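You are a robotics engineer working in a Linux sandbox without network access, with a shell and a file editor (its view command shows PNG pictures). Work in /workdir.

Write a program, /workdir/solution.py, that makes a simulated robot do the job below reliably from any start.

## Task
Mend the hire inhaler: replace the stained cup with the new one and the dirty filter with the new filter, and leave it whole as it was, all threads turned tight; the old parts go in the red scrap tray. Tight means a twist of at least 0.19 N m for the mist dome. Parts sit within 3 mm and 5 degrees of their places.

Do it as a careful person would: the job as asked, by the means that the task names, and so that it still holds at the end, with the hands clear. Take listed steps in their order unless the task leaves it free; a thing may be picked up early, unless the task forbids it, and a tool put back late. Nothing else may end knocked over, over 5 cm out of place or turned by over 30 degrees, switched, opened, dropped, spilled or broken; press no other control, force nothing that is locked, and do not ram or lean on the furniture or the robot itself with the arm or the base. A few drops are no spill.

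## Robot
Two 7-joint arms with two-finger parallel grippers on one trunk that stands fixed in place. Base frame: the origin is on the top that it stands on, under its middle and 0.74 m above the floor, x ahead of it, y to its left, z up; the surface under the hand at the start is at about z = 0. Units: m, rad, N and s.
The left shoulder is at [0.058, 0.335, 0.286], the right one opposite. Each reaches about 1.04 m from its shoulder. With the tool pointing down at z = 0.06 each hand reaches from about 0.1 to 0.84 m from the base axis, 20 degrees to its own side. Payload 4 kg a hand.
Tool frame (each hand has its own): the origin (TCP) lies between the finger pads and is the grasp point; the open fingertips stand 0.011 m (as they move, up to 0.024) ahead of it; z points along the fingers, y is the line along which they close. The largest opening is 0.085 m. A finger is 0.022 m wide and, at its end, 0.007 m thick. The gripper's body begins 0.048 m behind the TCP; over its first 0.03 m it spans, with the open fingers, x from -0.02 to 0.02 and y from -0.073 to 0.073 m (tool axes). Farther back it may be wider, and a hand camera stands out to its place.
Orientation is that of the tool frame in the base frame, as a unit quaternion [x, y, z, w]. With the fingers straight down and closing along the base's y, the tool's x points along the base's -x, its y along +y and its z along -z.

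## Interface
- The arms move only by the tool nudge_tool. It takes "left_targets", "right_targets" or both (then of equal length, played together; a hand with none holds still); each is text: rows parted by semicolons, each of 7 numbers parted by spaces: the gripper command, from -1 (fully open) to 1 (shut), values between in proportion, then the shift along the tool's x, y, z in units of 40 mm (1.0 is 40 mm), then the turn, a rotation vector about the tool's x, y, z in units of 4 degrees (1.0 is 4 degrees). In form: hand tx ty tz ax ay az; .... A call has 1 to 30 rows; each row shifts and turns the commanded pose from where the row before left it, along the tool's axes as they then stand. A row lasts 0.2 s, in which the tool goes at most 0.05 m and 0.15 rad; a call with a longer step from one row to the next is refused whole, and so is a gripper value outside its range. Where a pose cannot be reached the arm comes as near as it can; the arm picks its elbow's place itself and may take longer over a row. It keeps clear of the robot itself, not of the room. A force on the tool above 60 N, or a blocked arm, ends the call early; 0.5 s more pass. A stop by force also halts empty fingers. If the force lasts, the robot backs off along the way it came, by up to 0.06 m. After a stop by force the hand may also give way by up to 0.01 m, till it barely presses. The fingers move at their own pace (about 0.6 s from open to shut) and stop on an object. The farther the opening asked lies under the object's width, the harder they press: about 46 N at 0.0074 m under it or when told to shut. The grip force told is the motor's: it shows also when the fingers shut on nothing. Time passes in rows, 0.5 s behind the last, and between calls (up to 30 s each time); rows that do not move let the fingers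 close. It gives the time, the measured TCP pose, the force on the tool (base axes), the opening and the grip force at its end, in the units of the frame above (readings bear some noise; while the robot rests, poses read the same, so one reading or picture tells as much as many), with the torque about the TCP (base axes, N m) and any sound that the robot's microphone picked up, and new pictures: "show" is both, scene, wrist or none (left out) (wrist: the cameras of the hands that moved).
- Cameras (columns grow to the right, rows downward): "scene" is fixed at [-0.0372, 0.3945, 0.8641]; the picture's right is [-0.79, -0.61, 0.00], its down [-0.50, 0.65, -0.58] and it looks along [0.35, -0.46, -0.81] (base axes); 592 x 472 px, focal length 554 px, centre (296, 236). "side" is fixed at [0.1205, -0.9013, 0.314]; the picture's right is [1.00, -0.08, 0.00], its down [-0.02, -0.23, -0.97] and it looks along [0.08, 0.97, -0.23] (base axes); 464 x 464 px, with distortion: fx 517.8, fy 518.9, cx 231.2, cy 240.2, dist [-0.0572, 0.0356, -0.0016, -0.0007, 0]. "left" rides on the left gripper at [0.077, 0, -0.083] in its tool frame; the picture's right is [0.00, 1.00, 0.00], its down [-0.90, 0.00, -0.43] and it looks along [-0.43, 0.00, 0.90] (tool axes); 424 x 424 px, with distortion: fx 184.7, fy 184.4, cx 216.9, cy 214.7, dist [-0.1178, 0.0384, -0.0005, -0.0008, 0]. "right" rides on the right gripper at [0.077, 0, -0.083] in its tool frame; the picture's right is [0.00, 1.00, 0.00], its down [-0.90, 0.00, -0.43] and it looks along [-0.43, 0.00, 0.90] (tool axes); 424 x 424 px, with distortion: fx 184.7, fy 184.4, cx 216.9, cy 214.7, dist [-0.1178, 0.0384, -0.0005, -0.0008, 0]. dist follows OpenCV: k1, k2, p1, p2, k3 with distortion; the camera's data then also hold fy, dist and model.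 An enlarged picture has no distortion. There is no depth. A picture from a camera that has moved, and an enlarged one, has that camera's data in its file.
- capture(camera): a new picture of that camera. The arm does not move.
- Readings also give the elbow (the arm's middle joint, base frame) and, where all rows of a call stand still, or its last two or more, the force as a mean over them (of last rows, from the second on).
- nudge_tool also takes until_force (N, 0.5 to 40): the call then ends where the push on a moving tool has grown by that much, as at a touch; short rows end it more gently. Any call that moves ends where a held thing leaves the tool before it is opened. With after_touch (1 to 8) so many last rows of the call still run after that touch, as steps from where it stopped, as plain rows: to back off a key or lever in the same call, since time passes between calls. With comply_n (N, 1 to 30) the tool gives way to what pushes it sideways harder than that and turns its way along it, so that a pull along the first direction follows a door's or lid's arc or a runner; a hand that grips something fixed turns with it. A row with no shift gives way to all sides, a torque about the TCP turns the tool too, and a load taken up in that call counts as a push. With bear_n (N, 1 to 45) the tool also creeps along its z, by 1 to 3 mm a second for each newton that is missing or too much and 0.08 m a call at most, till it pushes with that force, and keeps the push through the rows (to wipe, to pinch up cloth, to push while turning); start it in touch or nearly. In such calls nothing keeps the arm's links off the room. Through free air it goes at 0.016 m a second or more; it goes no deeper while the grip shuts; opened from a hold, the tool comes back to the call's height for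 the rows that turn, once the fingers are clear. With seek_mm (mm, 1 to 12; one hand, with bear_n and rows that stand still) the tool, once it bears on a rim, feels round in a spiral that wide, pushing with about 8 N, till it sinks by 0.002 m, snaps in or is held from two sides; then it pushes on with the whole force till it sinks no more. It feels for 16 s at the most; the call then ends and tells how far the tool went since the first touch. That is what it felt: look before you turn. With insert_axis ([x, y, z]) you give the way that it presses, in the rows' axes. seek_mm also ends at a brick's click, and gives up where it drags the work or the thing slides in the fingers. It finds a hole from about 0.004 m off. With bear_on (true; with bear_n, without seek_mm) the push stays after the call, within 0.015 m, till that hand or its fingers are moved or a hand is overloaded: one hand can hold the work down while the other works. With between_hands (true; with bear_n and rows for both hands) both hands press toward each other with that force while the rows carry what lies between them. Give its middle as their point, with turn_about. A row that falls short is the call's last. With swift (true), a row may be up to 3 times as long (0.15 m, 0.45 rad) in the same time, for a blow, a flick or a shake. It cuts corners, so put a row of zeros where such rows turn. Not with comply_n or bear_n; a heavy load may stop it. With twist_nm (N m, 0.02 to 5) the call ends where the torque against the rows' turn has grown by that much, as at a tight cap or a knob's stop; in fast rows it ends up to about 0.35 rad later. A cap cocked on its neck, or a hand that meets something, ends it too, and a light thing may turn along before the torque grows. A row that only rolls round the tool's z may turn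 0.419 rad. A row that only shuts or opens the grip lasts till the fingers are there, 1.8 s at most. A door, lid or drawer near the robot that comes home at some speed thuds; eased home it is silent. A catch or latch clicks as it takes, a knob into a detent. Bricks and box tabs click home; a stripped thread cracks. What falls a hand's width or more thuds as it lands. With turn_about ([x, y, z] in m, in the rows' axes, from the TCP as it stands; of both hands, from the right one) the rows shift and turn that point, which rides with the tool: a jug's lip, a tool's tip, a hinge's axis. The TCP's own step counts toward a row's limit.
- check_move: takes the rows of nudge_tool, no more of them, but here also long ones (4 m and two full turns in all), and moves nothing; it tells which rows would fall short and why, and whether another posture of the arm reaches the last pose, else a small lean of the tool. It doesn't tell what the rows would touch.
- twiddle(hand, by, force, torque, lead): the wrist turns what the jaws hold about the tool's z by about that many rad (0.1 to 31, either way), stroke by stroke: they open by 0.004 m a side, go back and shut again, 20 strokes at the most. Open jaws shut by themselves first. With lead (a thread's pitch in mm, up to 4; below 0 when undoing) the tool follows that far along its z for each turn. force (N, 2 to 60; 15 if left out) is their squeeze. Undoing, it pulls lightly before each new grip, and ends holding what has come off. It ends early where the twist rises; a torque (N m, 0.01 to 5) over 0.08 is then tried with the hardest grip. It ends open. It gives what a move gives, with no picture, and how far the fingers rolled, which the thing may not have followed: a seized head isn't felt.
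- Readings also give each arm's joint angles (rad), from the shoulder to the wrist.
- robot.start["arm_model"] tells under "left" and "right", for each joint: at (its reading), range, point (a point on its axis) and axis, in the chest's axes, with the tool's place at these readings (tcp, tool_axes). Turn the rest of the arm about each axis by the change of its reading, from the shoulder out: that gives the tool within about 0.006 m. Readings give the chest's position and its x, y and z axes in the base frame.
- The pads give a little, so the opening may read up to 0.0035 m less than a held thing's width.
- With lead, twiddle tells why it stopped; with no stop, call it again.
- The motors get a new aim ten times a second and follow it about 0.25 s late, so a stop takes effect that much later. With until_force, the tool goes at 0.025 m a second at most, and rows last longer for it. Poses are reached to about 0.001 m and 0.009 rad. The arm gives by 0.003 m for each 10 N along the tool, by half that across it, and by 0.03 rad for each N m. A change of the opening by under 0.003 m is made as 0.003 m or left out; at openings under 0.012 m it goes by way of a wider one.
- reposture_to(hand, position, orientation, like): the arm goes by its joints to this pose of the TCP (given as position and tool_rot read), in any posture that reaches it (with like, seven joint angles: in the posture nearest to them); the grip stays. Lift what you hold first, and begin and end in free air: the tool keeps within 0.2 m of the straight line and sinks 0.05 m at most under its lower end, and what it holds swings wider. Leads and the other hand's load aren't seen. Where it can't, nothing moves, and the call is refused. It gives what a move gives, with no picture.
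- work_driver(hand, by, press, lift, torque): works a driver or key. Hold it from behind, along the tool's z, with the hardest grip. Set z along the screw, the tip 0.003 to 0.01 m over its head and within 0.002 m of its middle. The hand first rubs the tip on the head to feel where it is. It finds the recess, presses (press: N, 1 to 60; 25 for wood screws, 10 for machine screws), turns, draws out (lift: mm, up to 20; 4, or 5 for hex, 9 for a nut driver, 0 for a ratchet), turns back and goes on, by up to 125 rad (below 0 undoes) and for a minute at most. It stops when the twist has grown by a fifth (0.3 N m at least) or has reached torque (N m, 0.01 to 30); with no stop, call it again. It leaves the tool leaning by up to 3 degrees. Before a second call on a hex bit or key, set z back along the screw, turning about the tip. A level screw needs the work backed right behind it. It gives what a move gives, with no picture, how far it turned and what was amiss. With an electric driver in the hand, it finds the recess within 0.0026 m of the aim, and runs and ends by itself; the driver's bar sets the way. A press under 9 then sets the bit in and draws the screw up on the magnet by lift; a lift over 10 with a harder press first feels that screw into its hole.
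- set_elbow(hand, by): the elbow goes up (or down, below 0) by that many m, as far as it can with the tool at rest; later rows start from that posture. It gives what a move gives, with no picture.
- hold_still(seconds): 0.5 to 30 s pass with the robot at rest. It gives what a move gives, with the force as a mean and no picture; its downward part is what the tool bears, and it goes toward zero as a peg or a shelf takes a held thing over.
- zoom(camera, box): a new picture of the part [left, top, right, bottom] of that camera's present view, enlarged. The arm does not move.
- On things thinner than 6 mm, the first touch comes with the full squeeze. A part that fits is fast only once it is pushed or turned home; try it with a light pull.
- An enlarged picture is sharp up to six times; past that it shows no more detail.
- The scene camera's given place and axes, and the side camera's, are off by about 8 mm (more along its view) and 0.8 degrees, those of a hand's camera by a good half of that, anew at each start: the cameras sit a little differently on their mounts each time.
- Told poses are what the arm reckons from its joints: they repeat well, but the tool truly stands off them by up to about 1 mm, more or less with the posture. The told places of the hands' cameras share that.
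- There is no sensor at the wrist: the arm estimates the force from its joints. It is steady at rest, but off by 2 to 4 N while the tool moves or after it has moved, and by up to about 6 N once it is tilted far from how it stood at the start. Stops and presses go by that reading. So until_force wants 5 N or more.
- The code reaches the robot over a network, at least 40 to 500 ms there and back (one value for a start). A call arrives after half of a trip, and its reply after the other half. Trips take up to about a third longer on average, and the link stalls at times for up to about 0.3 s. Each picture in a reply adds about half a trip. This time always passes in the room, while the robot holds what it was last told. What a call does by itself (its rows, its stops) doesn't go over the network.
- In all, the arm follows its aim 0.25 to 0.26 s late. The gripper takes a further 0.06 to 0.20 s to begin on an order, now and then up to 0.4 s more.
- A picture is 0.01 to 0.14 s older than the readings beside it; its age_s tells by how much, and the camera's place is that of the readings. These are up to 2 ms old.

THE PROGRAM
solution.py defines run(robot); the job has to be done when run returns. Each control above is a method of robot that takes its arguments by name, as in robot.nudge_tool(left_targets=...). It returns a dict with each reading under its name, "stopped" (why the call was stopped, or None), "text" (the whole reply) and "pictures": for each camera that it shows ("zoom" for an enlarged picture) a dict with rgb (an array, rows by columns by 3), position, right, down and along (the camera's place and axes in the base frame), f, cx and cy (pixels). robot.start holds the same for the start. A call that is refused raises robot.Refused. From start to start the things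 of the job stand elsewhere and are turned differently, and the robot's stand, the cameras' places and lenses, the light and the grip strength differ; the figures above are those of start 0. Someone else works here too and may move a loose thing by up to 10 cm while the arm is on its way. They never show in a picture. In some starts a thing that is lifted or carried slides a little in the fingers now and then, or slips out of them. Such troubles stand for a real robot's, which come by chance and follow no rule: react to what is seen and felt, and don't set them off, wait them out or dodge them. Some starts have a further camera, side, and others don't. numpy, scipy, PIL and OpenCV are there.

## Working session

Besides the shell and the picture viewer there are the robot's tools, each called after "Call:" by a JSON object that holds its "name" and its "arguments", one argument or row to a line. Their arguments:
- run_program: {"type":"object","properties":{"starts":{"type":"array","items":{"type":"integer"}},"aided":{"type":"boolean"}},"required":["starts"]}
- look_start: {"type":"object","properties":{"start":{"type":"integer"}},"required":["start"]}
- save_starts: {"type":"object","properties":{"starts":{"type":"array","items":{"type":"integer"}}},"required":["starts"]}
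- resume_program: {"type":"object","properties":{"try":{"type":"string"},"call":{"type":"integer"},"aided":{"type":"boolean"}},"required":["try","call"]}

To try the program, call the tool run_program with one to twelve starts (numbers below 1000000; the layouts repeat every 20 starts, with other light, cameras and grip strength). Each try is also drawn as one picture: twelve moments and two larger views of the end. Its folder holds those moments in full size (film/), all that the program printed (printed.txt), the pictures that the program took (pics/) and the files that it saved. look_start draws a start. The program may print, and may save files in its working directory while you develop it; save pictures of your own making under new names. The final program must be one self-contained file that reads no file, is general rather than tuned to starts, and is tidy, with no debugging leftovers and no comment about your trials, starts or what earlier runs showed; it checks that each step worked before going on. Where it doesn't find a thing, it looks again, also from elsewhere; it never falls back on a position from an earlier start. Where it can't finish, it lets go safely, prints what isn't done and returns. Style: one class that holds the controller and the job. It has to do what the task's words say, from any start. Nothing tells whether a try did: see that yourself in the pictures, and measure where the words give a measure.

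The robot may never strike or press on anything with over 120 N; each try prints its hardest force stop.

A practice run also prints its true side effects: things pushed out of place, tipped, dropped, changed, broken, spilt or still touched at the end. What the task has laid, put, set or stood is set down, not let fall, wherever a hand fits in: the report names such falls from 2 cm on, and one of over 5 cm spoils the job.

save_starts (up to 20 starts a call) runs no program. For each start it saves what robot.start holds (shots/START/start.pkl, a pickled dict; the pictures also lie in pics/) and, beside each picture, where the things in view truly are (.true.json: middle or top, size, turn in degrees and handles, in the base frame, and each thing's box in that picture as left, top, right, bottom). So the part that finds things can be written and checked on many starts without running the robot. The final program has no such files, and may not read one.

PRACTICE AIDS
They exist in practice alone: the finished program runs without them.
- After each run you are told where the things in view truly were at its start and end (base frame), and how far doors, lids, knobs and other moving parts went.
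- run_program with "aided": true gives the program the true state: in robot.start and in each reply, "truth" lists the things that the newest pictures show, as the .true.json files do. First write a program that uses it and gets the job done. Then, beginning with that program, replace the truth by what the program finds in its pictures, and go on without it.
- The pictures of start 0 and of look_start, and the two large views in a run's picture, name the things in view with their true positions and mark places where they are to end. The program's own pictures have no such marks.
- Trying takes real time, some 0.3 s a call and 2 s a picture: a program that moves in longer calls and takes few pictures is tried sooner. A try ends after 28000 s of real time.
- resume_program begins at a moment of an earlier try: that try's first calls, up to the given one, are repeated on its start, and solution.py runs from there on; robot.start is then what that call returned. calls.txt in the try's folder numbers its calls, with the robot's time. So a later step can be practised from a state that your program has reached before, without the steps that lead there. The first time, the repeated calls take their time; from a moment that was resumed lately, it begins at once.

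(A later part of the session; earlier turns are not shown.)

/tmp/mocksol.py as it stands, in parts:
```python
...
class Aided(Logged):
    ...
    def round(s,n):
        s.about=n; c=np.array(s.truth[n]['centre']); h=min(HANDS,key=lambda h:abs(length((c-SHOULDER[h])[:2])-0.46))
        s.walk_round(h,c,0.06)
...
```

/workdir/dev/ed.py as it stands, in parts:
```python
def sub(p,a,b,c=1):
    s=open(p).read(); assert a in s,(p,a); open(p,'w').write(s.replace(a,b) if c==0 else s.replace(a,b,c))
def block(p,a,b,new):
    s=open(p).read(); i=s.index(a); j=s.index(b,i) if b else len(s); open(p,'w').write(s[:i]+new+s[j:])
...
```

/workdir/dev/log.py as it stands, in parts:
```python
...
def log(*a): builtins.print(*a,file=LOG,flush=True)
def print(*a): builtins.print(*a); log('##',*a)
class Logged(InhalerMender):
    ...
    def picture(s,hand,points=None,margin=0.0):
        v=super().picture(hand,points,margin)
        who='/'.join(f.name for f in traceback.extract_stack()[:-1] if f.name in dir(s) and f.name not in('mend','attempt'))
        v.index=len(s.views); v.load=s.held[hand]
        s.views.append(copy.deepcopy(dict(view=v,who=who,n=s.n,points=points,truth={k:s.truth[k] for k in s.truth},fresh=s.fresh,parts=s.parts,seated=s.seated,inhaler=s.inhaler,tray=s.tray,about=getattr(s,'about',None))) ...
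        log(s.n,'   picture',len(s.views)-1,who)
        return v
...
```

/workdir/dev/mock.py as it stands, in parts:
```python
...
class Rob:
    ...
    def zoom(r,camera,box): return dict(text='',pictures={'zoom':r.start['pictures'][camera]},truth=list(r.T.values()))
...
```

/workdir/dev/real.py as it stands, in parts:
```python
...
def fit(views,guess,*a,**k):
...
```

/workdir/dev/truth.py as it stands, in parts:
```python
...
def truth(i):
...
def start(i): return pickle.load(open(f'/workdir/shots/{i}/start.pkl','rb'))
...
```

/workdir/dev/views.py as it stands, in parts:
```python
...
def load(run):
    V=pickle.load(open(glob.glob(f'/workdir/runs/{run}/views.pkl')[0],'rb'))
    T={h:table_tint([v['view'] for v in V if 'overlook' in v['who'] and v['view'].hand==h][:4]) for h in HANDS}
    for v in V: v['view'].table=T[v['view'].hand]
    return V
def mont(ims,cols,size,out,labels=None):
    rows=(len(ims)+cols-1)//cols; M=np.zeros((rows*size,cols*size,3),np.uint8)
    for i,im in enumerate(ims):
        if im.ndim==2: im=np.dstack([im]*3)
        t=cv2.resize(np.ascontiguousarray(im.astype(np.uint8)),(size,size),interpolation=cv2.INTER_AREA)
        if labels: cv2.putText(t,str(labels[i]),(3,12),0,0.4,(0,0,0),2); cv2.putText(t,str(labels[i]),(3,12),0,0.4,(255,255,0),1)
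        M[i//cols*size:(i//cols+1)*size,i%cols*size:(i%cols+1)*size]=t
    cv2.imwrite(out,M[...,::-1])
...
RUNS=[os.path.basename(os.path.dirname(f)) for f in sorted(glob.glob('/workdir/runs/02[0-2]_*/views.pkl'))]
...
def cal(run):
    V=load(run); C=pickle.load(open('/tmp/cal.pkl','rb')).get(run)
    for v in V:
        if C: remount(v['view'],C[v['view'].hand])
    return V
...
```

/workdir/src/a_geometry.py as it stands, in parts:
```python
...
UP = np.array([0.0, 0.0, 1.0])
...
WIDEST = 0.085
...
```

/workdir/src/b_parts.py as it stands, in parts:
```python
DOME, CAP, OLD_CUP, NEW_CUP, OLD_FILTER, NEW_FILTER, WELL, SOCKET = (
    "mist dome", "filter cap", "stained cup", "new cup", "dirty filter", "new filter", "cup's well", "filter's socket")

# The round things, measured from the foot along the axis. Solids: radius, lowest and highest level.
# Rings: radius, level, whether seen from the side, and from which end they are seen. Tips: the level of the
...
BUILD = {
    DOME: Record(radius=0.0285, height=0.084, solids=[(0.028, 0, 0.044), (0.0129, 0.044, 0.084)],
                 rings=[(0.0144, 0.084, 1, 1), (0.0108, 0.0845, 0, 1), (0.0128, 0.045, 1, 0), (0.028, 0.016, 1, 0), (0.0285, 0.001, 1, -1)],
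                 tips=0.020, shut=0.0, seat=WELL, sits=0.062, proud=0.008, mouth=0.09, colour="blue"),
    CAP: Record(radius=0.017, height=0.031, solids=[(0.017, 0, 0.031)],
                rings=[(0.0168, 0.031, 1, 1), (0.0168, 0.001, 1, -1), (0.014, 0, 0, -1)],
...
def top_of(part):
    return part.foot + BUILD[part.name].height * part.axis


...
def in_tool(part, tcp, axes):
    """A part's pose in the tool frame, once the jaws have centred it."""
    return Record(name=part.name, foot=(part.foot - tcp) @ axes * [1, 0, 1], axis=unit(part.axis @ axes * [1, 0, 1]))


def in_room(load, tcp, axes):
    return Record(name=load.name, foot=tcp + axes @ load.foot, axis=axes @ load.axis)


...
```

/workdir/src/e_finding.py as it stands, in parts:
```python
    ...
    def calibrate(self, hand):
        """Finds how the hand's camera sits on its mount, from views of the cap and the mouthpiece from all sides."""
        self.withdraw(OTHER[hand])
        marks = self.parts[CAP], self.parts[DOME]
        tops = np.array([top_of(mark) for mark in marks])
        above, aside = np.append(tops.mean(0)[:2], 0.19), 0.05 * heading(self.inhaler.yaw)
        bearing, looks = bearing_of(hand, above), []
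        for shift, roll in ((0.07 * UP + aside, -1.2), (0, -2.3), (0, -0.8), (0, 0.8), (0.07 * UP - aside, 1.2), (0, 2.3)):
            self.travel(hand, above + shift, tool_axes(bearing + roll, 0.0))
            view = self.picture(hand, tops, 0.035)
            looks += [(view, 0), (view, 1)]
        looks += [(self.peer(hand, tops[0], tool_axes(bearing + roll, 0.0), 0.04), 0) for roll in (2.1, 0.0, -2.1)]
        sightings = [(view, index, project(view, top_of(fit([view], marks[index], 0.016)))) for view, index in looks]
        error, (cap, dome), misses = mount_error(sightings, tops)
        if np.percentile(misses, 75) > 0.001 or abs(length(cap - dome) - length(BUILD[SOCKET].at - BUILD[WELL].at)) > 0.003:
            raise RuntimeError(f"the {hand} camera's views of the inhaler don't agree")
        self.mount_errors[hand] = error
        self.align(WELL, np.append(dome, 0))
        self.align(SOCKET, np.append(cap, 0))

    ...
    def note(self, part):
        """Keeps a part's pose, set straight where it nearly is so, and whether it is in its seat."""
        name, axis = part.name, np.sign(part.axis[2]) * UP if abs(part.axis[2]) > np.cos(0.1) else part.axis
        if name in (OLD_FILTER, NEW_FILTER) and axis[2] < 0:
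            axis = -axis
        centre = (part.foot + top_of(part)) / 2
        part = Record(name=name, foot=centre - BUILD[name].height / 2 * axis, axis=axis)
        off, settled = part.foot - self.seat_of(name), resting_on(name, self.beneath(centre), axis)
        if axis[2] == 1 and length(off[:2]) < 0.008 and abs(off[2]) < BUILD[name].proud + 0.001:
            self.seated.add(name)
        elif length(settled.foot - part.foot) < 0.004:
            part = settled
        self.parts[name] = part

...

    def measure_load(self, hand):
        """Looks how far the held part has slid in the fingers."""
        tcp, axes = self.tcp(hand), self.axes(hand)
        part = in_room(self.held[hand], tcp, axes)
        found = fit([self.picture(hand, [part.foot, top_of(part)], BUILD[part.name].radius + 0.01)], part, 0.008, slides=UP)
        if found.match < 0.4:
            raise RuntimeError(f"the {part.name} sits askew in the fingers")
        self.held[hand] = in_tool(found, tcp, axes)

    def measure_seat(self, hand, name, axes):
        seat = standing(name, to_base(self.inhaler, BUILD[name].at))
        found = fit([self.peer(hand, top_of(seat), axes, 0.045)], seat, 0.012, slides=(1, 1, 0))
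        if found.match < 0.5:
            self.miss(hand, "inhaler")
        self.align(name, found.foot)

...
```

```bash
cd /workdir && cat dev/log.py dev/real.py dev/build.sh dev/views.py dev/ed.py dev/short.sh; ls runs | tail -50
```

```text
np.set_printoptions(precision=4,suppress=True,linewidth=200)
import time,pickle,copy,traceback,builtins
LOG=open('log.txt','w')
def log(*a): builtins.print(*a,file=LOG,flush=True)
def print(*a): builtins.print(*a); log('##',*a)
class Logged(InhalerMender):
    def __init__(s,robot):
        super().__init__(robot); s.truth={}; s.take(robot.start); s.t0=time.time(); s.n=0; s.views=[]; s.fresh=[]
    def take(s,r):
        if r.get('pictures'):
            s.fresh=[t['name'] for t in r.get('truth') or []]
            for t in r.get('truth') or []:
                if t['name']!='leaflet' or np.hypot(*t['centre'][:2])<0.78: s.truth[t['name']]=t
    def call(s,control,**a):
        s.n+=1
        r=super().call(control,**a); s.take(r)
        h=a.get('hand') or ('left' if 'left_targets' in a else 'right' if 'right_targets' in a else None)
        extra=[l for l in r['text'].split('\n') if not l.startswith(('t:','left_','right_','chest')) and 'joints allow' not in l]
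        who='/'.join(f.name for f in traceback.extract_stack()[:-1] if f.name in dir(InhalerMender) and f.name not in('mend','attempt','follow','move','call','stay'))
        if control=='check_move':
            if 'fall short' in r['text']: log(s.n,'   check',who,extra)
        elif h:
            y,l=np.degrees(yaw_and_lean(s.axes(h)))
            o={k:v for k,v in a.items() if not k.endswith('targets') and k not in('hand','position','orientation','like','insert_axis')}
            log(f"{s.n} {who} t={r['t']:.0f} {h[0]} p={s.tcp(h)} y={y:.1f} l={l:.1f} F={r[h+'_ft_force']} T={r[h+'_torque']} o={s.opening(h)} gf={r[h+'_gripper_force']} q={np.round(r[h+'_joint angles'],1).tolist()} {o or ''} {extra or ''}")
        return r
    def picture(s,hand,points=None,margin=0.0):
        v=super().picture(hand,points,margin)
        who='/'.join(f.name for f in traceback.extract_stack()[:-1] if f.name in dir(s) and f.name not in('mend','attempt'))
        v.index=len(s.views); v.load=s.held[hand]
        s.views.append(copy.deepcopy(dict(view=v,who=who,n=s.n,points=points,truth={k:s.truth[k] for k in s.truth},fresh=s.fresh,parts=s.parts,seated=s.seated,inhaler=s.inhaler,tray=s.tray,about=getattr(s,'about',None))))
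        log(s.n,'   picture',len(s.views)-1,who)
        return v
    def finish(s):
        pickle.dump(s.views,open('views.pkl','wb')); print('REAL',round(time.time()-s.t0),'CPU',round(time.process_time()))


_fit,_locate,_share,_mount=fit,locate,colour_share,mount_error
ME=[]
def fit(views,guess,*a,**k):
    f=_fit(views,guess,*a,**k); s=ME[0]; who=traceback.extract_stack()[-2].name
    if who in('calibrate','<listcomp>'): return f
    who=traceback.extract_stack()[-3].name+'/'+who; n=f.name; t=s.truth.get(n); err=None
    if t and n in s.fresh: err=((f.foot+(0.028 if n==DOME else BUILD[n].height/2)*f.axis-t['centre'])@views[0].tool*1e3).round(1).tolist(),t['tilt']
    if n in(WELL,SOCKET) and 'hire inhaler' in s.fresh:
        t=s.truth['hire inhaler']; err=((f.foot-to_base(Record(at=np.array([*t['centre'][:2],0.]),yaw=np.radians(t['yaw'])),BUILD[n].at))@views[0].tool*1e3).round(1).tolist()
    log('   FIT',who,n,'m=%.2f'%f.match,'moved',((f.foot-guess.foot)@views[0].tool*1e3).round(1).tolist() if np.ndim(guess.foot)==1 else f.foot,'tilt',round(np.degrees(np.arccos(np.clip(f.axis[2],-1,1)))),'err',err)
    return f
def locate(views,p):
    f=_locate(views,p); log('   LOCATE',f.at,round(np.degrees(f.yaw)),round(f.match,2)); return f
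def colour_share(v,p):
    c=_share(v,p); log('   SHARE',round(c,2)); return c
def mount_error(a,b):
    e,xy,m=_mount(a,b); log('   CAL',(e*1e3).round(1).tolist(),xy.ravel(),(np.percentile(m,[50,75,100])*1e3).round(2)); return e,xy,m
class Real(Logged):
    pass
def run(robot):
    s=Real(robot); ME.append(s)
    try: s.mend()
    except Exception: print(traceback.format_exc()[-200:]); log(traceback.format_exc())
    s.finish()
#!/bin/bash
cd /workdir; cat src/*.py dev/log.py dev/real.py "$@" > solution.py; python3 -m pyflakes solution.py 2>/dev/null | grep -v redefinition; python3 -c "import ast;ast.parse(open('solution.py').read())"
import sys,pickle,glob,numpy as np,cv2
def load(run):
    V=pickle.load(open(glob.glob(f'/workdir/runs/{run}/views.pkl')[0],'rb'))
    T={h:table_tint([v['view'] for v in V if 'overlook' in v['who'] and v['view'].hand==h][:4]) for h in HANDS}
    for v in V: v['view'].table=T[v['view'].hand]
    return V
def mont(ims,cols,size,out,labels=None):
    rows=(len(ims)+cols-1)//cols; M=np.zeros((rows*size,cols*size,3),np.uint8)
    for i,im in enumerate(ims):
        if im.ndim==2: im=np.dstack([im]*3)
        t=cv2.resize(np.ascontiguousarray(im.astype(np.uint8)),(size,size),interpolation=cv2.INTER_AREA)
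        if labels: cv2.putText(t,str(labels[i]),(3,12),0,0.4,(0,0,0),2); cv2.putText(t,str(labels[i]),(3,12),0,0.4,(255,255,0),1)
        M[i//cols*size:(i//cols+1)*size,i%cols*size:(i%cols+1)*size]=t
    cv2.imwrite(out,M[...,::-1])
import os
def lib():
    src=''.join(open(f).read() for f in sorted(glob.glob('/workdir/src/*.py')))
    open(f'/tmp/lib_{os.getpid()}.py','w').write(src); sys.path.insert(0,'/tmp')
    m=__import__(f'lib_{os.getpid()}'); np.set_printoptions(precision=2,suppress=True,linewidth=200)
    return {k:v for k,v in vars(m).items() if not k.startswith('__')}
globals().update(lib())
RUNS=[os.path.basename(os.path.dirname(f)) for f in sorted(glob.glob('/workdir/runs/02[0-2]_*/views.pkl'))]
def true_part(v,n):
    t=v['truth'][n]; return Record(name=n,foot=np.array([*t['centre'][:2],t['foot_top_z'][0]]),axis=UP)
def draw(view,parts,im=None,col=(255,0,255)):
    im=view.rgb.copy() if im is None else im
    for p in parts:
        m,s=outline(BUILD[p.name],p.foot[None],p.axis[None],view.position)
        for q in project(view,m[0][length(s[0])>0]): cv2.circle(im,tuple((q*8).round().astype(int).tolist()),10,col,-1,cv2.LINE_AA,3)
    return im
def cal(run):
    V=load(run); C=pickle.load(open('/tmp/cal.pkl','rb')).get(run)
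    for v in V:
        if C: remount(v['view'],C[v['view'].hand])
    return V
def inhaler(v):
    t=v['truth']['hire inhaler']; return Record(at=np.array([*t['centre'][:2],0.]),yaw=np.radians(t['yaw']))
def frame(v,n):
    t=v['truth'][n]; f=Record(at=np.array([*t['centre'][:2],0.]),yaw=np.radians(t['yaw']))
    if n=='leaflet': f.at=to_base(f,np.array([0,-0.0965,0]))
    return f
def stub(views):
    start=pickle.load(open('/workdir/shots/0/start.pkl','rb'))
    s=InhalerMender(Record(start=start)); s.overview=views; return s
def sub(p,a,b,c=1):
    s=open(p).read(); assert a in s,(p,a); open(p,'w').write(s.replace(a,b) if c==0 else s.replace(a,b,c))
def block(p,a,b,new):
    s=open(p).read(); i=s.index(a); j=s.index(b,i) if b else len(s); open(p,'w').write(s[:i]+new+s[j:])
A,P,VI,W,C,D,E,F=['/workdir/src/'+n for n in('a_geometry.py','b_parts.py','b_vision.py','b_wide.py','c_motion.py','d_looking.py','e_finding.py','f_job.py')]
#!/bin/bash
W=400 /workdir/dev/pr.sh "$@" | grep -v ' picture ' | sed -e 's/ gf=[-0-9.]*//' -e 's/ q=\[[^]]*\]//' -e 's/, /,/g' -e "s/'//g" | cut -c1-${C:-200}
002_start3
003_start7
004_start7
005_start7
006_start7
007_start7
008_start0
009_start0
010_start1
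010_start16
010_start7
011_start7
012_start1
012_start16
012_start7
013_start7
014_start7
015_start7
016_start7
017_start7
018_start7
019_start7
020_start21
020_start23
021_start29
021_start41
021_start43
021_start50
022_start60
022_start62
022_start63
022_start64
022_start65
022_start66
022_start68
022_start71
022_start72
022_start73
022_start75
022_start78
023_start80
023_start83
```

View /workdir/start0/pics/000_scene.png

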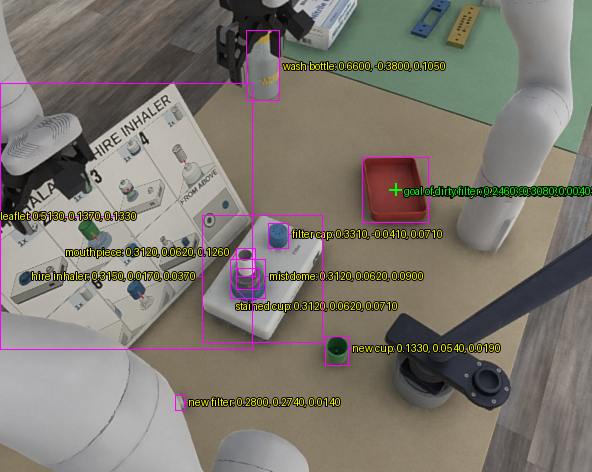

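```bash
cd /workdir && grep -E '^   (FIT)|^##' runs/023_start80/log.txt | cut -c1-170 && ls runs/023_start80 runs/002_start3 runs/002_start3/pics | head -60; ls /tmp/cal.pkl
```

```text
   FIT examine/recognise mist dome m=1.85 moved [0.0, -0.1, 0.0] tilt 0 err ([-0.2, -0.0, 0.0], 0)
   FIT grasp/recognise mist dome m=1.34 moved [-0.0, -0.1, -0.0] tilt 0 err ([-0.2, -0.1, -0.0], 0)
   FIT examine/recognise stained cup m=2.01 moved [0.1, -0.1, -0.0] tilt 0 err ([0.2, -0.2, -0.0], 0)
   FIT grasp/recognise stained cup m=1.52 moved [-0.1, -0.3, 0.0] tilt 0 err ([0.2, -0.5, 0.0], 0)
   FIT examine/recognise stained cup m=1.84 moved [0.3, -0.1, 0.0] tilt 0 err ([-0.2, 0.2, 0.0], 0)
   FIT examine/recognise filter cap m=1.83 moved [0.1, -0.0, -0.0] tilt 0 err ([0.4, 0.6, 0.4], 0)
   FIT grasp/recognise filter cap m=1.43 moved [0.6, -0.1, -0.1] tilt 0 err ([0.9, 0.6, 0.3], 0)
   FIT examine/recognise new cup m=1.71 moved [0.3, 1.8, -0.0] tilt 0 err ([-0.0, 0.8, -0.0], 0)
   FIT grasp/recognise new cup m=1.63 moved [-0.3, 0.1, -0.0] tilt 0 err ([-0.3, 0.9, -0.0], 0)
   FIT insert/measure_seat cup's well m=1.64 moved [0.2, 0.9, -0.0] tilt 0 err [-0.0, 1.2, -0.0]
   FIT insert/measure_load new cup m=0.72 moved [0.0, 0.0, 0.4] tilt 0 err ([-0.5, -0.4, 0.5], 0)
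   FIT insert/measure_load new cup m=1.56 moved [-0.0, -0.0, -0.5] tilt 0 err ([0.1, 0.6, 0.5], 0)
   FIT examine/recognise new cup m=1.76 moved [-0.2, 0.4, -0.0] tilt 0 err ([-0.5, 0.7, 0.0], 0)
   FIT examine/recognise mist dome m=1.59 moved [-0.9, 1.0, 0.0] tilt 0 err ([0.7, 0.5, 0.0], 0)
   FIT grasp/recognise mist dome m=1.41 moved [-0.0, -0.2, 0.0] tilt 0 err ([0.7, 0.3, -0.0], 0)
   FIT insert/measure_seat cup's well m=1.43 moved [0.1, -0.6, -0.0] tilt 0 err [0.0, 0.6, 0.0]
   FIT insert/measure_load mist dome m=0.79 moved [-0.0, -0.0, 0.0] tilt 0 err ([0.7, 0.4, 0.8], 0)
   FIT insert/measure_load mist dome m=0.85 moved [0.0, 0.0, 0.1] tilt 0 err ([-0.5, 0.2, 0.6], 1)
## The mist dome took a twist of 0.85 N m.
   FIT examine/recognise mist dome m=1.79 moved [0.4, -0.3, -0.0] tilt 0 err ([-0.0, 0.2, 0.0], 0)
   FIT examine/recognise dirty filter m=1.36 moved [-0.0, 0.5, -0.0] tilt 0 err ([-0.4, 0.8, 0.1], 0)
   FIT grasp/recognise dirty filter m=1.03 moved [0.2, -0.7, -0.0] tilt 0 err ([-0.2, 0.1, 0.0], 0)
   FIT examine/recognise dirty filter m=1.68 moved [-0.7, 0.6, 0.1] tilt 0 err ([-0.3, 0.1, 0.0], 0)
   FIT examine/recognise new filter m=1.55 moved [-0.3, 0.5, 0.0] tilt 0 err ([-0.3, 0.5, 0.0], 0)
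   FIT grasp/recognise new filter m=1.03 moved [-0.1, -0.0, 0.0] tilt 0 err ([-0.4, 0.5, 0.0], 0)
   FIT insert/measure_seat filter's socket m=0.92 moved [-0.1, -0.7, 0.0] tilt 0 err [0.2, 0.5, -0.0]
   FIT insert/measure_load new filter m=0.30 moved [-0.0, -0.0, -1.6] tilt 0 err ([0.0, -0.1, -1.7], 0)
## Trouble: the new filter sits askew in the fingers.
   FIT examine/recognise new filter m=1.51 moved [0.2, 0.3, 0.0] tilt 0 err ([0.1, 0.4, -0.0], 0)
   FIT grasp/recognise new filter m=1.02 moved [-0.2, -0.5, 0.0] tilt 0 err ([-0.2, -0.1, 0.0], 0)
   FIT insert/measure_seat filter's socket m=0.94 moved [-0.1, -0.0, -0.0] tilt 0 err [0.0, 0.5, 0.0]
   FIT insert/measure_load new filter m=0.34 moved [0.0, 0.0, -2.2] tilt 0 err ([0.1, 0.3, -2.0], 0)
## Trouble: the new filter sits askew in the fingers.
   FIT examine/recognise new filter m=1.56 moved [-0.6, 0.0, -0.0] tilt 0 err ([-0.9, -0.2, -0.0], 0)
   FIT grasp/recognise new filter m=1.00 moved [0.7, 0.5, 0.0] tilt 0 err ([-0.3, 0.3, -0.0], 0)
   FIT insert/measure_seat filter's socket m=0.94 moved [0.1, 0.4, 0.0] tilt 0 err [0.1, 0.8, 0.0]
   FIT insert/measure_load new filter m=0.42 moved [-0.0, 0.0, -1.2] tilt 0 err ([-0.5, 0.4, -1.3], 0)
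   FIT insert/measure_load new filter m=0.53 moved [0.0, -0.0, 2.8] tilt 0 err ([-0.2, -0.2, 1.9], 0)
   FIT examine/recognise new filter m=1.53 moved [0.0, -0.2, 0.0] tilt 0 err ([-0.5, 0.3, -0.0], 0)
   FIT examine/recognise filter cap m=1.90 moved [-0.4, 0.2, -0.0] tilt 0 err ([0.5, 0.6, 0.5], 0)
   FIT grasp/recognise filter cap m=1.54 moved [0.4, -0.2, 0.0] tilt 0 err ([1.0, 0.4, 0.5], 0)
   FIT insert/measure_seat filter's socket m=0.97 moved [0.2, -0.7, 0.0] tilt 0 err [0.3, 0.1, -0.0]
   FIT insert/measure_load filter cap m=0.98 moved [0.0, 0.0, 1.7] tilt 0 err ([-0.7, 0.4, 1.6], 0)
   FIT insert/measure_load filter cap m=1.12 moved [0.0, 0.0, -1.6] tilt 0 err ([0.2, 0.4, 0.6], 0)
   FIT examine/recognise filter cap m=1.86 moved [-0.0, 0.6, 0.0] tilt 0 err ([-0.4, 0.3, 0.5], 0)
   FIT examine/recognise dirty filter m=1.71 moved [0.4, -0.3, -0.0] tilt 0 err ([0.2, -0.0, -0.0], 0)
   FIT examine/recognise stained cup m=1.80 moved [-0.0, -0.3, -0.0] tilt 0 err ([-0.2, -0.1, -0.0], 0)
## The inhaler is mended.
## REAL 590 CPU 49
runs/002_start3:
calls.txt
film
film.png
pics
printed.txt
solution.py

runs/002_start3/pics:
000_left.json
000_left.png
000_right.json
000_right.png
000_scene.json
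000_scene.png
000_side.json
000_side.png
001_zoom.json
001_zoom.png
002_zoom.json
002_zoom.png
003_zoom.json
003_zoom.png
004_zoom.json
004_zoom.png
005_zoom.json
005_zoom.png
006_zoom.json
006_zoom.png
007_zoom.json
007_zoom.png
008_zoom.json
008_zoom.png
009_zoom.json
009_zoom.png

runs/023_start80:
calls.txt
film
film.png
log.txt
pics
printed.txt
solution.py
views.pkl
/tmp/cal.pkl
```

```bash
cd /workdir && ls runs/002_start3/pics/*.png | wc -l && cat > /tmp/m.py <<'E'
import cv2,glob,numpy as np
fs=sorted(glob.glob('/workdir/runs/002_start3/pics/*zoom.png'))[:12]
ims=[cv2.resize(cv2.imread(f),(300,300)) for f in fs]
while len(ims)%4: ims.append(np.zeros((300,300,3),np.uint8))
cv2.imwrite('/tmp/m.png',np.vstack([np.hstack(ims[i:i+4]) for i in range(0,len(ims),4)]))
E
python3 /tmp/m.py
```

```text
13
```

View /tmp/m.png

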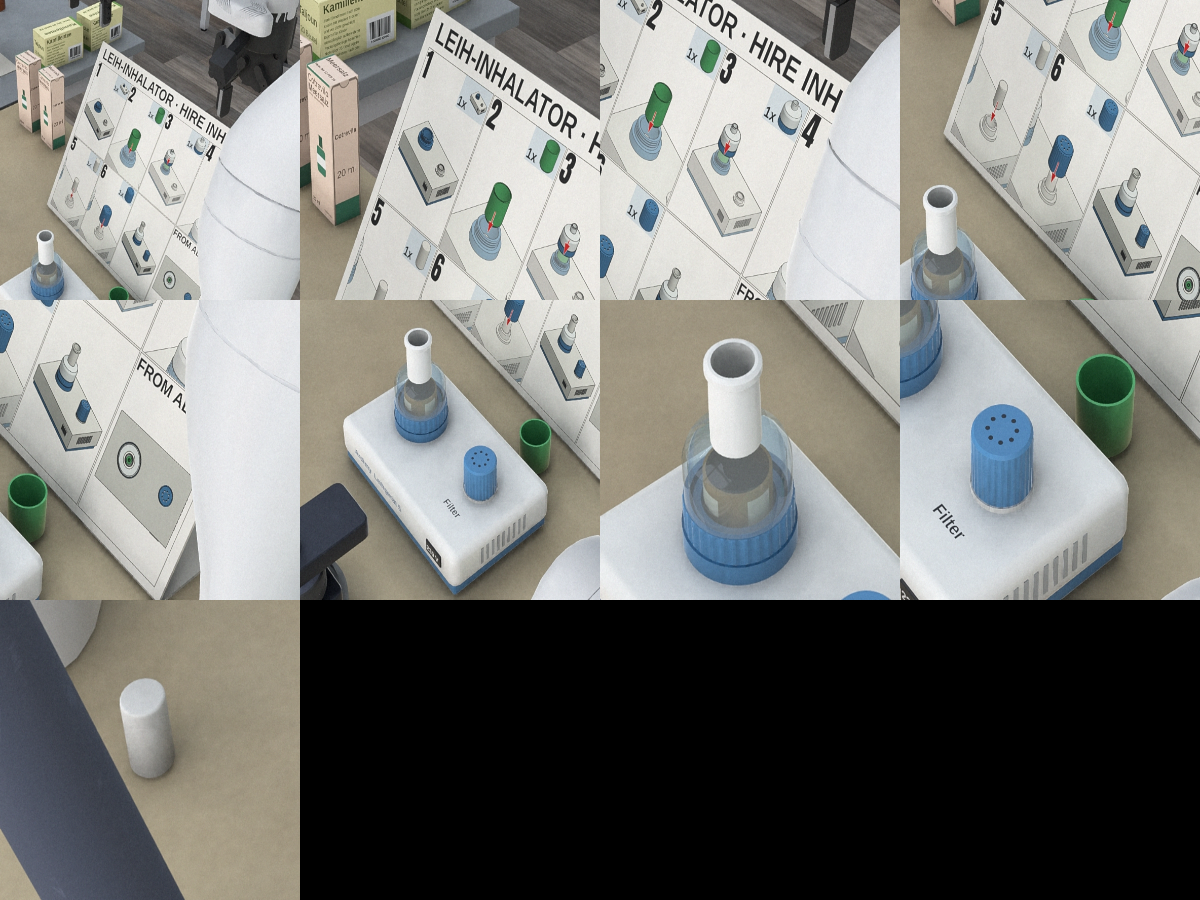

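```bash
cd /workdir/dev && cat > t_sq.py <<'E'
from views import *
import copy
ims=[];L=[]
B0=copy.deepcopy(BUILD[NEW_FILTER])
for run in ['023_start80','023_start83']+RUNS[:14]:
    V=cal(run)
    for v in V:
        if 'measure_load' in v['who'] and v['view'].load.name==NEW_FILTER and NEW_FILTER in v['fresh']:
            view=v['view']; part=in_room(view.load,view.tcp,view.tool); t=v['truth'][NEW_FILTER]; out=[]
            for r in (0.0085,0.0075,0.007,0.0065,0.006):
                BUILD[NEW_FILTER].solids=[(r,0,0.028)]; BUILD[NEW_FILTER].rings=[(r,0.028,1,1),(r,0,1,-1)]
                f=fit([view],part,0.008,slides=UP)
                out.append('%.2f/%+.1f'%(f.match,(f.foot[2]+0.014-t['centre'][2])*1e3))
            print(run,out); ims.append(view.rgb); L.append(run)
mont(ims[:24],6,200,'/tmp/m.png',L[:24])
E
OMP_NUM_THREADS=1 python3 t_sq.py
```

```text
023_start80 ['0.30/+1.7', '0.63/+0.3', '0.78/+0.6', '0.79/+1.2', '0.61/-2.8']
023_start80 ['0.34/+2.0', '0.53/+0.4', '0.87/-0.6', '0.94/-1.5', '0.60/-3.2']
023_start80 ['0.42/+1.3', '0.60/-0.1', '0.74/-0.9', '0.70/-1.9', '0.77/-3.3']
023_start80 ['0.53/-1.9', '0.54/+0.3', '0.96/+0.3', '1.01/-1.7', '0.64/-3.1']
023_start83 ['0.37/+1.3', '0.39/+0.3', '0.60/+0.1', '0.65/-0.3', '0.64/-1.3']
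023_start83 ['0.27/+1.5', '0.81/+0.4', '0.41/-0.8', '0.30/+1.9', '0.61/+2.8']
023_start83 ['0.34/+2.5', '0.48/+1.2', '0.55/+0.7', '0.54/+2.7', '0.71/+3.1']
023_start83 ['0.48/+3.3', '0.46/+1.5', '0.58/+1.1', '0.61/-0.0', '0.75/+3.1']
023_start83 ['0.57/-0.9', '0.32/+2.2', '0.62/+2.6', '0.71/+2.8', '0.72/+3.6']
021_start29 ['0.47/+2.5', '0.37/+1.2', '0.87/-0.0', '0.79/-0.6', '0.78/-2.3']
021_start29 ['0.41/+3.4', '0.30/+1.2', '0.74/+1.5', '0.79/-0.2', '0.79/-1.6']
021_start29 ['0.12/+1.1', '0.53/+1.8', '0.48/+2.2', '0.50/+3.4', '0.70/+4.1']
021_start41 ['0.46/+2.6', '0.54/+1.3', '0.46/+1.0', '0.78/-0.1', '0.68/-1.9']
021_start41 ['0.35/+13.5', '0.54/+0.9', '0.43/+0.4', '0.82/-0.8', '0.75/+2.6']
021_start41 ['0.35/-0.1', '0.52/+0.6', '0.44/+1.6', '0.76/+1.9', '0.69/+2.4']
021_start43 ['0.45/-0.1', '0.45/+0.3', '0.87/+0.1', '0.90/-1.0', '0.75/-0.8']
021_start43 ['0.37/+1.8', '0.40/+0.6', '0.59/+0.3', '0.95/+0.2', '0.75/-1.1']
021_start43 ['0.27/+3.1', '0.37/+1.5', '0.54/+1.2', '0.92/+1.1', '0.69/+1.8']
021_start50 ['0.44/+1.7', '0.41/+0.5', '0.45/-0.5', '0.91/-0.5', '0.65/-0.8']
021_start50 ['0.15/+1.5', '0.37/+0.6', '0.58/+0.1', '0.64/-0.9', '0.75/-1.5']
021_start50 ['0.24/+1.5', '0.29/+0.1', '0.35/+0.4', '0.75/-1.2', '0.85/-1.7']
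022_start60 ['0.39/+2.8', '0.70/+1.4', '0.49/+1.1', '0.91/+0.1', '0.78/-1.1']
022_start60 ['0.20/+3.0', '0.44/+1.4', '0.49/+0.9', '0.56/+1.9', '0.70/-1.1']
022_start60 ['0.38/+4.7', '0.54/+1.3', '0.53/+0.7', '0.90/-0.4', '0.69/+3.1']
022_start62 ['0.48/+2.5', '0.58/+1.6', '0.58/+1.6', '0.80/+2.4', '0.76/+3.0']
022_start62 ['0.38/+3.7', '0.42/+1.6', '0.64/+1.6', '0.78/+2.0', '0.79/-0.4']
022_start63 ['0.23/-0.6', '0.71/-0.2', '0.88/-0.1', '0.74/-0.7', '0.56/-1.2']
022_start63 ['0.20/+0.1', '0.57/+0.6', '0.76/+0.3', '0.85/+0.9', '0.62/-1.0']
022_start63 ['0.16/+2.7', '0.45/+0.9', '0.73/+0.8', '0.96/+1.3', '0.66/-0.3']
022_start64 ['0.27/-0.8', '0.67/-0.5', '0.39/-0.3', '0.74/-2.1', '0.61/-2.6']
022_start64 ['0.27/+2.0', '0.46/-0.5', '0.39/+0.0', '0.70/-2.2', '0.75/-2.7']
022_start64 ['0.21/+2.7', '0.48/+0.1', '0.44/+0.6', '0.72/+1.2', '0.63/+2.0']
022_start65 ['0.31/-0.3', '0.50/+0.6', '0.93/+0.1', '0.81/-1.2', '0.65/-1.7']
022_start65 ['0.30/+1.7', '0.55/-0.4', '0.71/-0.8', '0.73/-2.1', '0.72/-2.5']
022_start65 ['0.24/+1.8', '0.43/+0.7', '0.84/+0.3', '0.68/+1.5', '0.61/+2.4']
022_start66 ['0.50/-0.5', '0.55/-0.1', '0.75/+0.2', '0.74/-2.1', '0.65/-2.7']
022_start66 ['0.25/+1.2', '0.65/+0.1', '0.83/-0.4', '0.83/+0.9', '0.54/+1.8']
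022_start66 ['0.42/+2.0', '0.62/+1.0', '0.82/+0.2', '0.75/+1.7', '0.63/+2.6']
022_start68 ['0.38/-0.1', '0.44/+0.2', '0.49/+0.0', '0.91/-0.5', '0.81/-1.0']
022_start68 ['0.41/+1.9', '0.28/+0.0', '0.68/-0.2', '0.79/-0.6', '0.69/-1.1']
022_start68 ['0.36/+0.3', '0.29/+0.9', '0.42/+0.9', '0.84/+0.1', '0.65/-0.5']
022_start71 ['0.34/+1.9', '0.70/+0.4', '0.56/-0.3', '0.54/+1.3', '0.68/+1.9']
022_start71 ['0.22/+3.0', '0.46/+1.2', '0.46/+0.6', '0.62/-0.2', '0.65/+1.7']
022_start71 ['0.34/+1.8', '0.34/-0.1', '0.53/-0.3', '0.69/-1.0', '0.68/+1.5']
```

View /tmp/m.png

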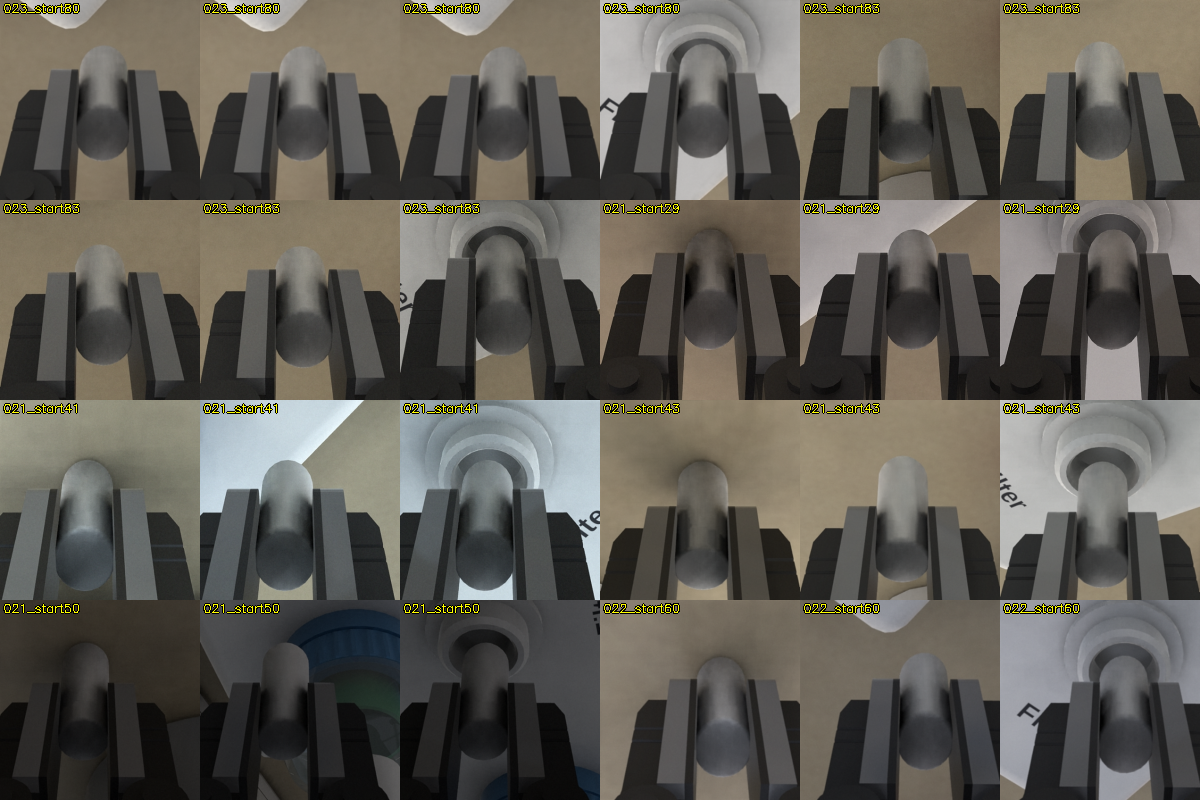

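```bash
cd /workdir/dev && grep -h 'grasp/set_jaws' ../runs/023_*/log.txt | grep -o ' o=[0-9.]* gf=[0-9.]*' | tr '\n' ' '; cat > t_sq.py <<'E'
from views import *
import copy
for run in ['023_start80','023_start83']+RUNS[2:8]:
    V=cal(run)
    for v in V:
        if 'measure_load' in v['who'] and v['view'].load.name==NEW_FILTER and NEW_FILTER in v['fresh']:
            t=v['truth'][NEW_FILTER]; out=[]
            for k in (0.85,0.8,0.75,0.7):
                view=copy.deepcopy(v['view']); part=in_room(view.load,view.tcp,view.tool)
                S=view.tool@np.diag([1,k,1])@view.tool.T
                view.position,view.axes=view.tcp+np.linalg.solve(S,view.position-view.tcp),S@view.axes
                f=fit([view],part,0.008,slides=UP)
                out.append('%.2f/%+.1f'%(f.match,(f.foot[2]+0.014-t['centre'][2])*1e3))
            print(run,out)
E
OMP_NUM_THREADS=1 python3 t_sq.py
```

```text
 o=0.0568 gf=43.0  o=0.0355 gf=17.8  o=0.034 gf=42.6  o=0.0348 gf=16.7  o=0.0565 gf=42.8  o=0.0135 gf=16.1  o=0.0132 gf=14.5  o=0.0132 gf=15.0  o=0.0132 gf=15.5  o=0.034 gf=42.6  o=0.0568 gf=40.1  o=0.0355 gf=19.8  o=0.0337 gf=39.6  o=0.0343 gf=19.1  o=0.0559 gf=39.5  o=0.0136 gf=13.2  o=0.0133 gf=15.0  o=0.0136 gf=14.1  o=0.0133 gf=14.5  o=0.0133 gf=13.3  o=0.0337 gf=40.1 023_start80 ['0.77/+1.3', '0.78/-0.4', '0.97/+0.1', '0.73/+0.2']
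023_start80 ['0.72/-0.3', '0.84/-0.0', '0.99/+0.1', '0.76/+0.3']
023_start80 ['0.57/-0.0', '0.94/+0.1', '0.79/+0.5', '0.81/-0.1']
023_start80 ['0.75/+1.6', '0.85/-0.5', '1.01/-0.4', '0.69/+0.3']
023_start83 ['0.37/+0.2', '0.70/+0.1', '0.80/+0.3', '0.73/+0.4']
023_start83 ['0.42/+0.9', '0.47/+0.3', '0.45/+0.5', '0.64/-0.2']
023_start83 ['0.46/+0.9', '0.49/+1.0', '0.71/+2.1', '0.76/+2.0']
023_start83 ['0.38/+0.7', '0.52/+0.8', '0.81/+0.9', '0.76/+1.3']
023_start83 ['0.27/+1.1', '0.57/+1.2', '0.82/+1.4', '0.71/+1.8']
021_start29 ['0.58/+1.5', '0.89/+1.7', '0.79/+1.5', '0.79/+0.5']
021_start29 ['0.46/+3.0', '0.81/+3.0', '0.80/+2.6', '0.73/+2.3']
021_start29 ['0.35/+0.9', '0.55/+1.5', '0.49/+1.3', '0.58/+1.3']
021_start41 ['0.59/+0.9', '0.65/+0.7', '0.99/+0.8', '0.83/+0.8']
021_start41 ['0.43/+0.1', '0.54/+0.0', '0.93/+0.4', '0.84/+0.9']
021_start41 ['0.49/-0.1', '0.61/+0.2', '0.91/+0.4', '0.77/+0.4']
021_start43 ['0.57/-0.0', '0.91/-0.1', '1.06/+0.1', '0.80/+0.4']
021_start43 ['0.48/+1.4', '0.73/+1.5', '0.92/+0.1', '0.77/+0.2']
021_start43 ['0.34/+2.4', '0.60/+2.5', '0.85/+2.3', '0.75/+1.0']
021_start50 ['0.41/+1.5', '0.60/+0.5', '0.98/+0.5', '0.63/+0.5']
021_start50 ['0.32/+1.7', '0.48/-0.1', '0.60/+1.0', '0.73/+0.8']
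021_start50 ['0.32/+1.1', '0.61/+0.7', '0.82/+0.7', '0.77/+0.2']
022_start60 ['0.46/+0.9', '0.74/+0.5', '1.06/+0.7', '0.85/+1.1']
022_start60 ['0.37/+0.2', '0.53/+0.5', '0.75/+0.8', '0.82/+1.0']
022_start60 ['0.36/+0.4', '0.70/+0.3', '0.90/+0.6', '0.76/+0.8']
022_start62 ['0.46/+2.6', '0.71/+1.2', '0.91/+1.3', '0.88/+1.6']
022_start62 ['0.37/+2.1', '0.62/+3.0', '0.84/+0.9', '0.75/+1.1']
```

```bash
cd /workdir && for f in runs/02*/log.txt; do if grep -q 'slipped out' $f; then echo "== $f"; grep -v ' picture ' $f | grep -B2 'slipped out' | sed -e 's/ gf=[-0-9.]*//' -e 's/ q=\[[^]]*\]//' -e 's/ T=\[[^]]*\]//' -e 's/, /,/g' -e "s/'//g" | cut -c1-260; fi; done
```

```text
== runs/021_start43/log.txt
358 put_cap_on/lift/lift/rise t=548 r p=[ 0.3767 -0.0485  0.0395] y=39.9 l=-0.2 F=[-0.2,-0.7,-2.4] o=0.0331  
360 put_cap_on/insert/peer/travel t=551 r p=[ 0.2861 -0.0523  0.1563] y=47.9 l=-0.4 F=[-0.3,-0.2,1.0] o=0.0  [heard: thud,stopped in row 9 (right hand): the held thing left the tool; the commanded pose is now the measured one]
## Trouble: the filter cap slipped out of the fingers.
== runs/022_start62/log.txt
129 take_dome_off/park/set_down/travel t=214 r p=[0.1175 0.1089 0.0768] y=80.2 l=-0.2 F=[-1.5,-0.5,1.3] o=0.0 {by: 0.2} [right hand out of reach,approached as far as the arm can: row 1]
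131 take_dome_off/park/set_down/travel t=215 r p=[0.1201 0.1193 0.0795] y=80.2 l=-0.2 F=[-3.1,-0.7,1.0] o=0.0  
## Trouble: the mist dome slipped out of the fingers.
--
   inhand new filter [-0.0003  0.0004 -0.0008] 0
403 fit/insert/travel t=656 l p=[0.3022 0.0046 0.1234] y=-50.2 l=5.2 F=[-0.2,-0.2,0.5] o=0.0092  [stopped in row 7 (left hand): the held thing left the tool; the commanded pose is now the measured one]
## Trouble: the new filter slipped out of the fingers.
== runs/022_start64/log.txt
296 put_dome_on/lift/lift/rise t=411 r p=[0.1393 0.1396 0.0508] y=80.0 l=-0.2 F=[-0.4,2.4,-1.6] o=0.0565  
298 put_dome_on/insert/peer/travel t=413 r p=[0.1686 0.1213 0.1415] y=76.0 l=-0.3 F=[0.2,2.6,-0.9] o=0.0  [stopped in row 6 (right hand): the held thing left the tool; the commanded pose is now the measured one]
## Trouble: the mist dome slipped out of the fingers.
== runs/022_start66/log.txt
152 scrap/lift/lift/rise t=246 l p=[ 0.3803 -0.0333  0.1337] y=-50.1 l=0.1 F=[0.7,1.0,0.4] o=0.0349  
154 scrap/peer/travel t=248 l p=[ 0.3632 -0.0618  0.1534] y=-49.9 l=0.1 F=[1.9,-0.6,0.6] o=0.0301  [stopped in row 4 (left hand): the held thing left the tool; the commanded pose is now the measured one]
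## Trouble: the stained cup slipped out of the fingers.
== runs/022_start78/log.txt
   inhand new cup [ 0.0009  0.     -0.0001] 0
222 fit/insert/lower t=324 r p=[0.2942 0.0549 0.1135] y=59.6 l=-0.1 F=[-2.3,-0.7,0.6] o=0.0316 {until_force: 9} ["stopped in row 6 (right hand): the force on the tool changed by as much as was asked; the commanded pose now lies on the rows line,as far along as
## Trouble: the new cup slipped out of the fingers.
--
283 put_dome_on/insert/peer/travel t=389 r p=[0.21   0.0712 0.1406] y=66.0 l=0.4 F=[-1.9,-1.0,-0.6] o=0.0 {by: 0.2} [right hand out of reach,approached as far as the arm can: row 1]
285 put_dome_on/insert/peer/travel t=391 r p=[ 0.2556 -0.0132  0.1202] y=60.2 l=-0.2 F=[-2.1,-0.2,-1.8] o=0.0  
## Trouble: the mist dome slipped out of the fingers.
```

```bash
cd /workdir/dev && python3 - <<'E'
from ed import *
s=open(E).read()
if 'squash' not in s:
    block(E,'    def measure_load','    def measure_seat','''    def measure_load(self, hand):
        """Looks how far the held part has slid in the fingers. The pads squash a filter to an oval."""
        tcp, axes = self.tcp(hand), self.axes(hand)
        part = in_room(self.held[hand], tcp, axes)
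        view = self.picture(hand, [part.foot, top_of(part)], BUILD[part.name].radius + 0.01)
        squash = axes @ np.diag([1, 0.75 if part.name in FILTERS else 1, 1]) @ axes.T
        view.position, view.axes = tcp + np.linalg.solve(squash, view.position - tcp), squash @ view.axes
        found = fit([view], part, 0.008, slides=UP)
        if found.match < 0.3:
            raise RuntimeError(f"the {part.name} sits askew in the fingers")
        self.held[hand] = in_tool(found, tcp, axes)

''')
    sub(E,"if name in (OLD_FILTER, NEW_FILTER) and","if name in FILTERS and")
    sub(P,'''"cup's well", "filter's socket")
''','''"cup's well", "filter's socket")
FILTERS = OLD_FILTER, NEW_FILTER
''')
import pickle,glob
V=pickle.load(open('/workdir/runs/021_start43/views.pkl','rb'))
print(V[-1]['truth']['filter cap'])
V=pickle.load(open('/workdir/runs/022_start64/views.pkl','rb'))
print(V[-1]['truth']['mist dome']); print(V[-1]['truth']['mouthpiece'])
E
grep -n 'squash\|FILTERS' ../src/*.py | cut -c1-140
```

```text
{'name': 'filter cap', 'centre': [0.337, -0.059, 0.017], 'size': [0.034, 0.034, 0.031], 'yaw': 102.0, 'tilt': 90, 'foot_top_z': [-0.006, 0.04]}
{'name': 'mist dome', 'centre': [0.304, 0.1, 0.09], 'size': [0.057, 0.057, 0.056], 'yaw': -137.0, 'tilt': 0, 'foot_top_z': [0.062, 0.118]}
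{'name': 'mouthpiece', 'centre': [0.304, 0.1, 0.126], 'size': [0.029, 0.029, 0.04], 'yaw': -138.0, 'tilt': 0, 'foot_top_z': [0.106, 0.146]}
../src/b_parts.py:5:FILTERS = OLD_FILTER, NEW_FILTER
../src/e_finding.py:125:        if name in FILTERS and axis[2] < 0:
../src/e_finding.py:154:        """Looks how far the held part has slid in the fingers. The pads squash a filter to an oval."""
../src/e_finding.py:158:        squash = axes @ np.diag([1, 0.75 if part.name in FILTERS else 1, 1]) @ axes.T
../src/e_finding.py:159:        view.position, view.axes = tcp + np.linalg.solve(squash, view.position - tcp), squash @ view.axes
```

```bash
cd /workdir/dev && cat > drop.py <<'E'


class Real(Logged):
    """Drops parts on purpose, to practise the recovery."""
    def __init__(s,robot):
        super().__init__(robot)
        s.rng=np.random.default_rng(int(abs(robot.start['left_position'][0])*1e4)+int(robot.start['pictures']['left']['rgb'].sum())%1000)
        s.todo=list(s.rng.choice(DROPS,NDROP,replace=False)); print('DROPS',[str(x) for x in s.todo])
    def follow(s,hand,tcps,axes,**o):
        load=s.held[hand]
        if load and load.name in s.todo and traceback.extract_stack()[-2].name=='travel' and len(tcps)>2:
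            s.todo.remove(load.name); k=int(s.rng.integers(1,len(tcps)-1))
            super().follow(hand,tcps[:k],axes[:k]); was=s.asked[hand]; s.held[hand]=None
            s.asked[hand]=min(WIDEST,2*BUILD[load.name].radius+0.01)
            super().follow(hand,[tcps[k]]*2,[axes[k]]*2); log('## DROP',load.name,s.tcp(hand))
            s.asked[hand]=was; s.held[hand]=load
            return super().follow(hand,[tcps[k]]*3,[axes[k]]*3)
        return super().follow(hand,tcps,axes,**o)
    def find(s,name):
        lost=name not in s.parts
        try: return super().find(name)
        finally:
            if lost:
                t=s.truth.get(name); p=s.parts.get(name)
                log('## FOUND',name,p and ((p.foot+(0.028 if name==DOME else BUILD[name].height/2)*p.axis).round(3),p.axis.round(2)),'true',t and (t['centre'],t['tilt']))
DROPS=[DOME,CAP,OLD_CUP,NEW_CUP,OLD_FILTER,NEW_FILTER]; NDROP=4
E
./build.sh dev/drop.py
```

```text
(no output)
```

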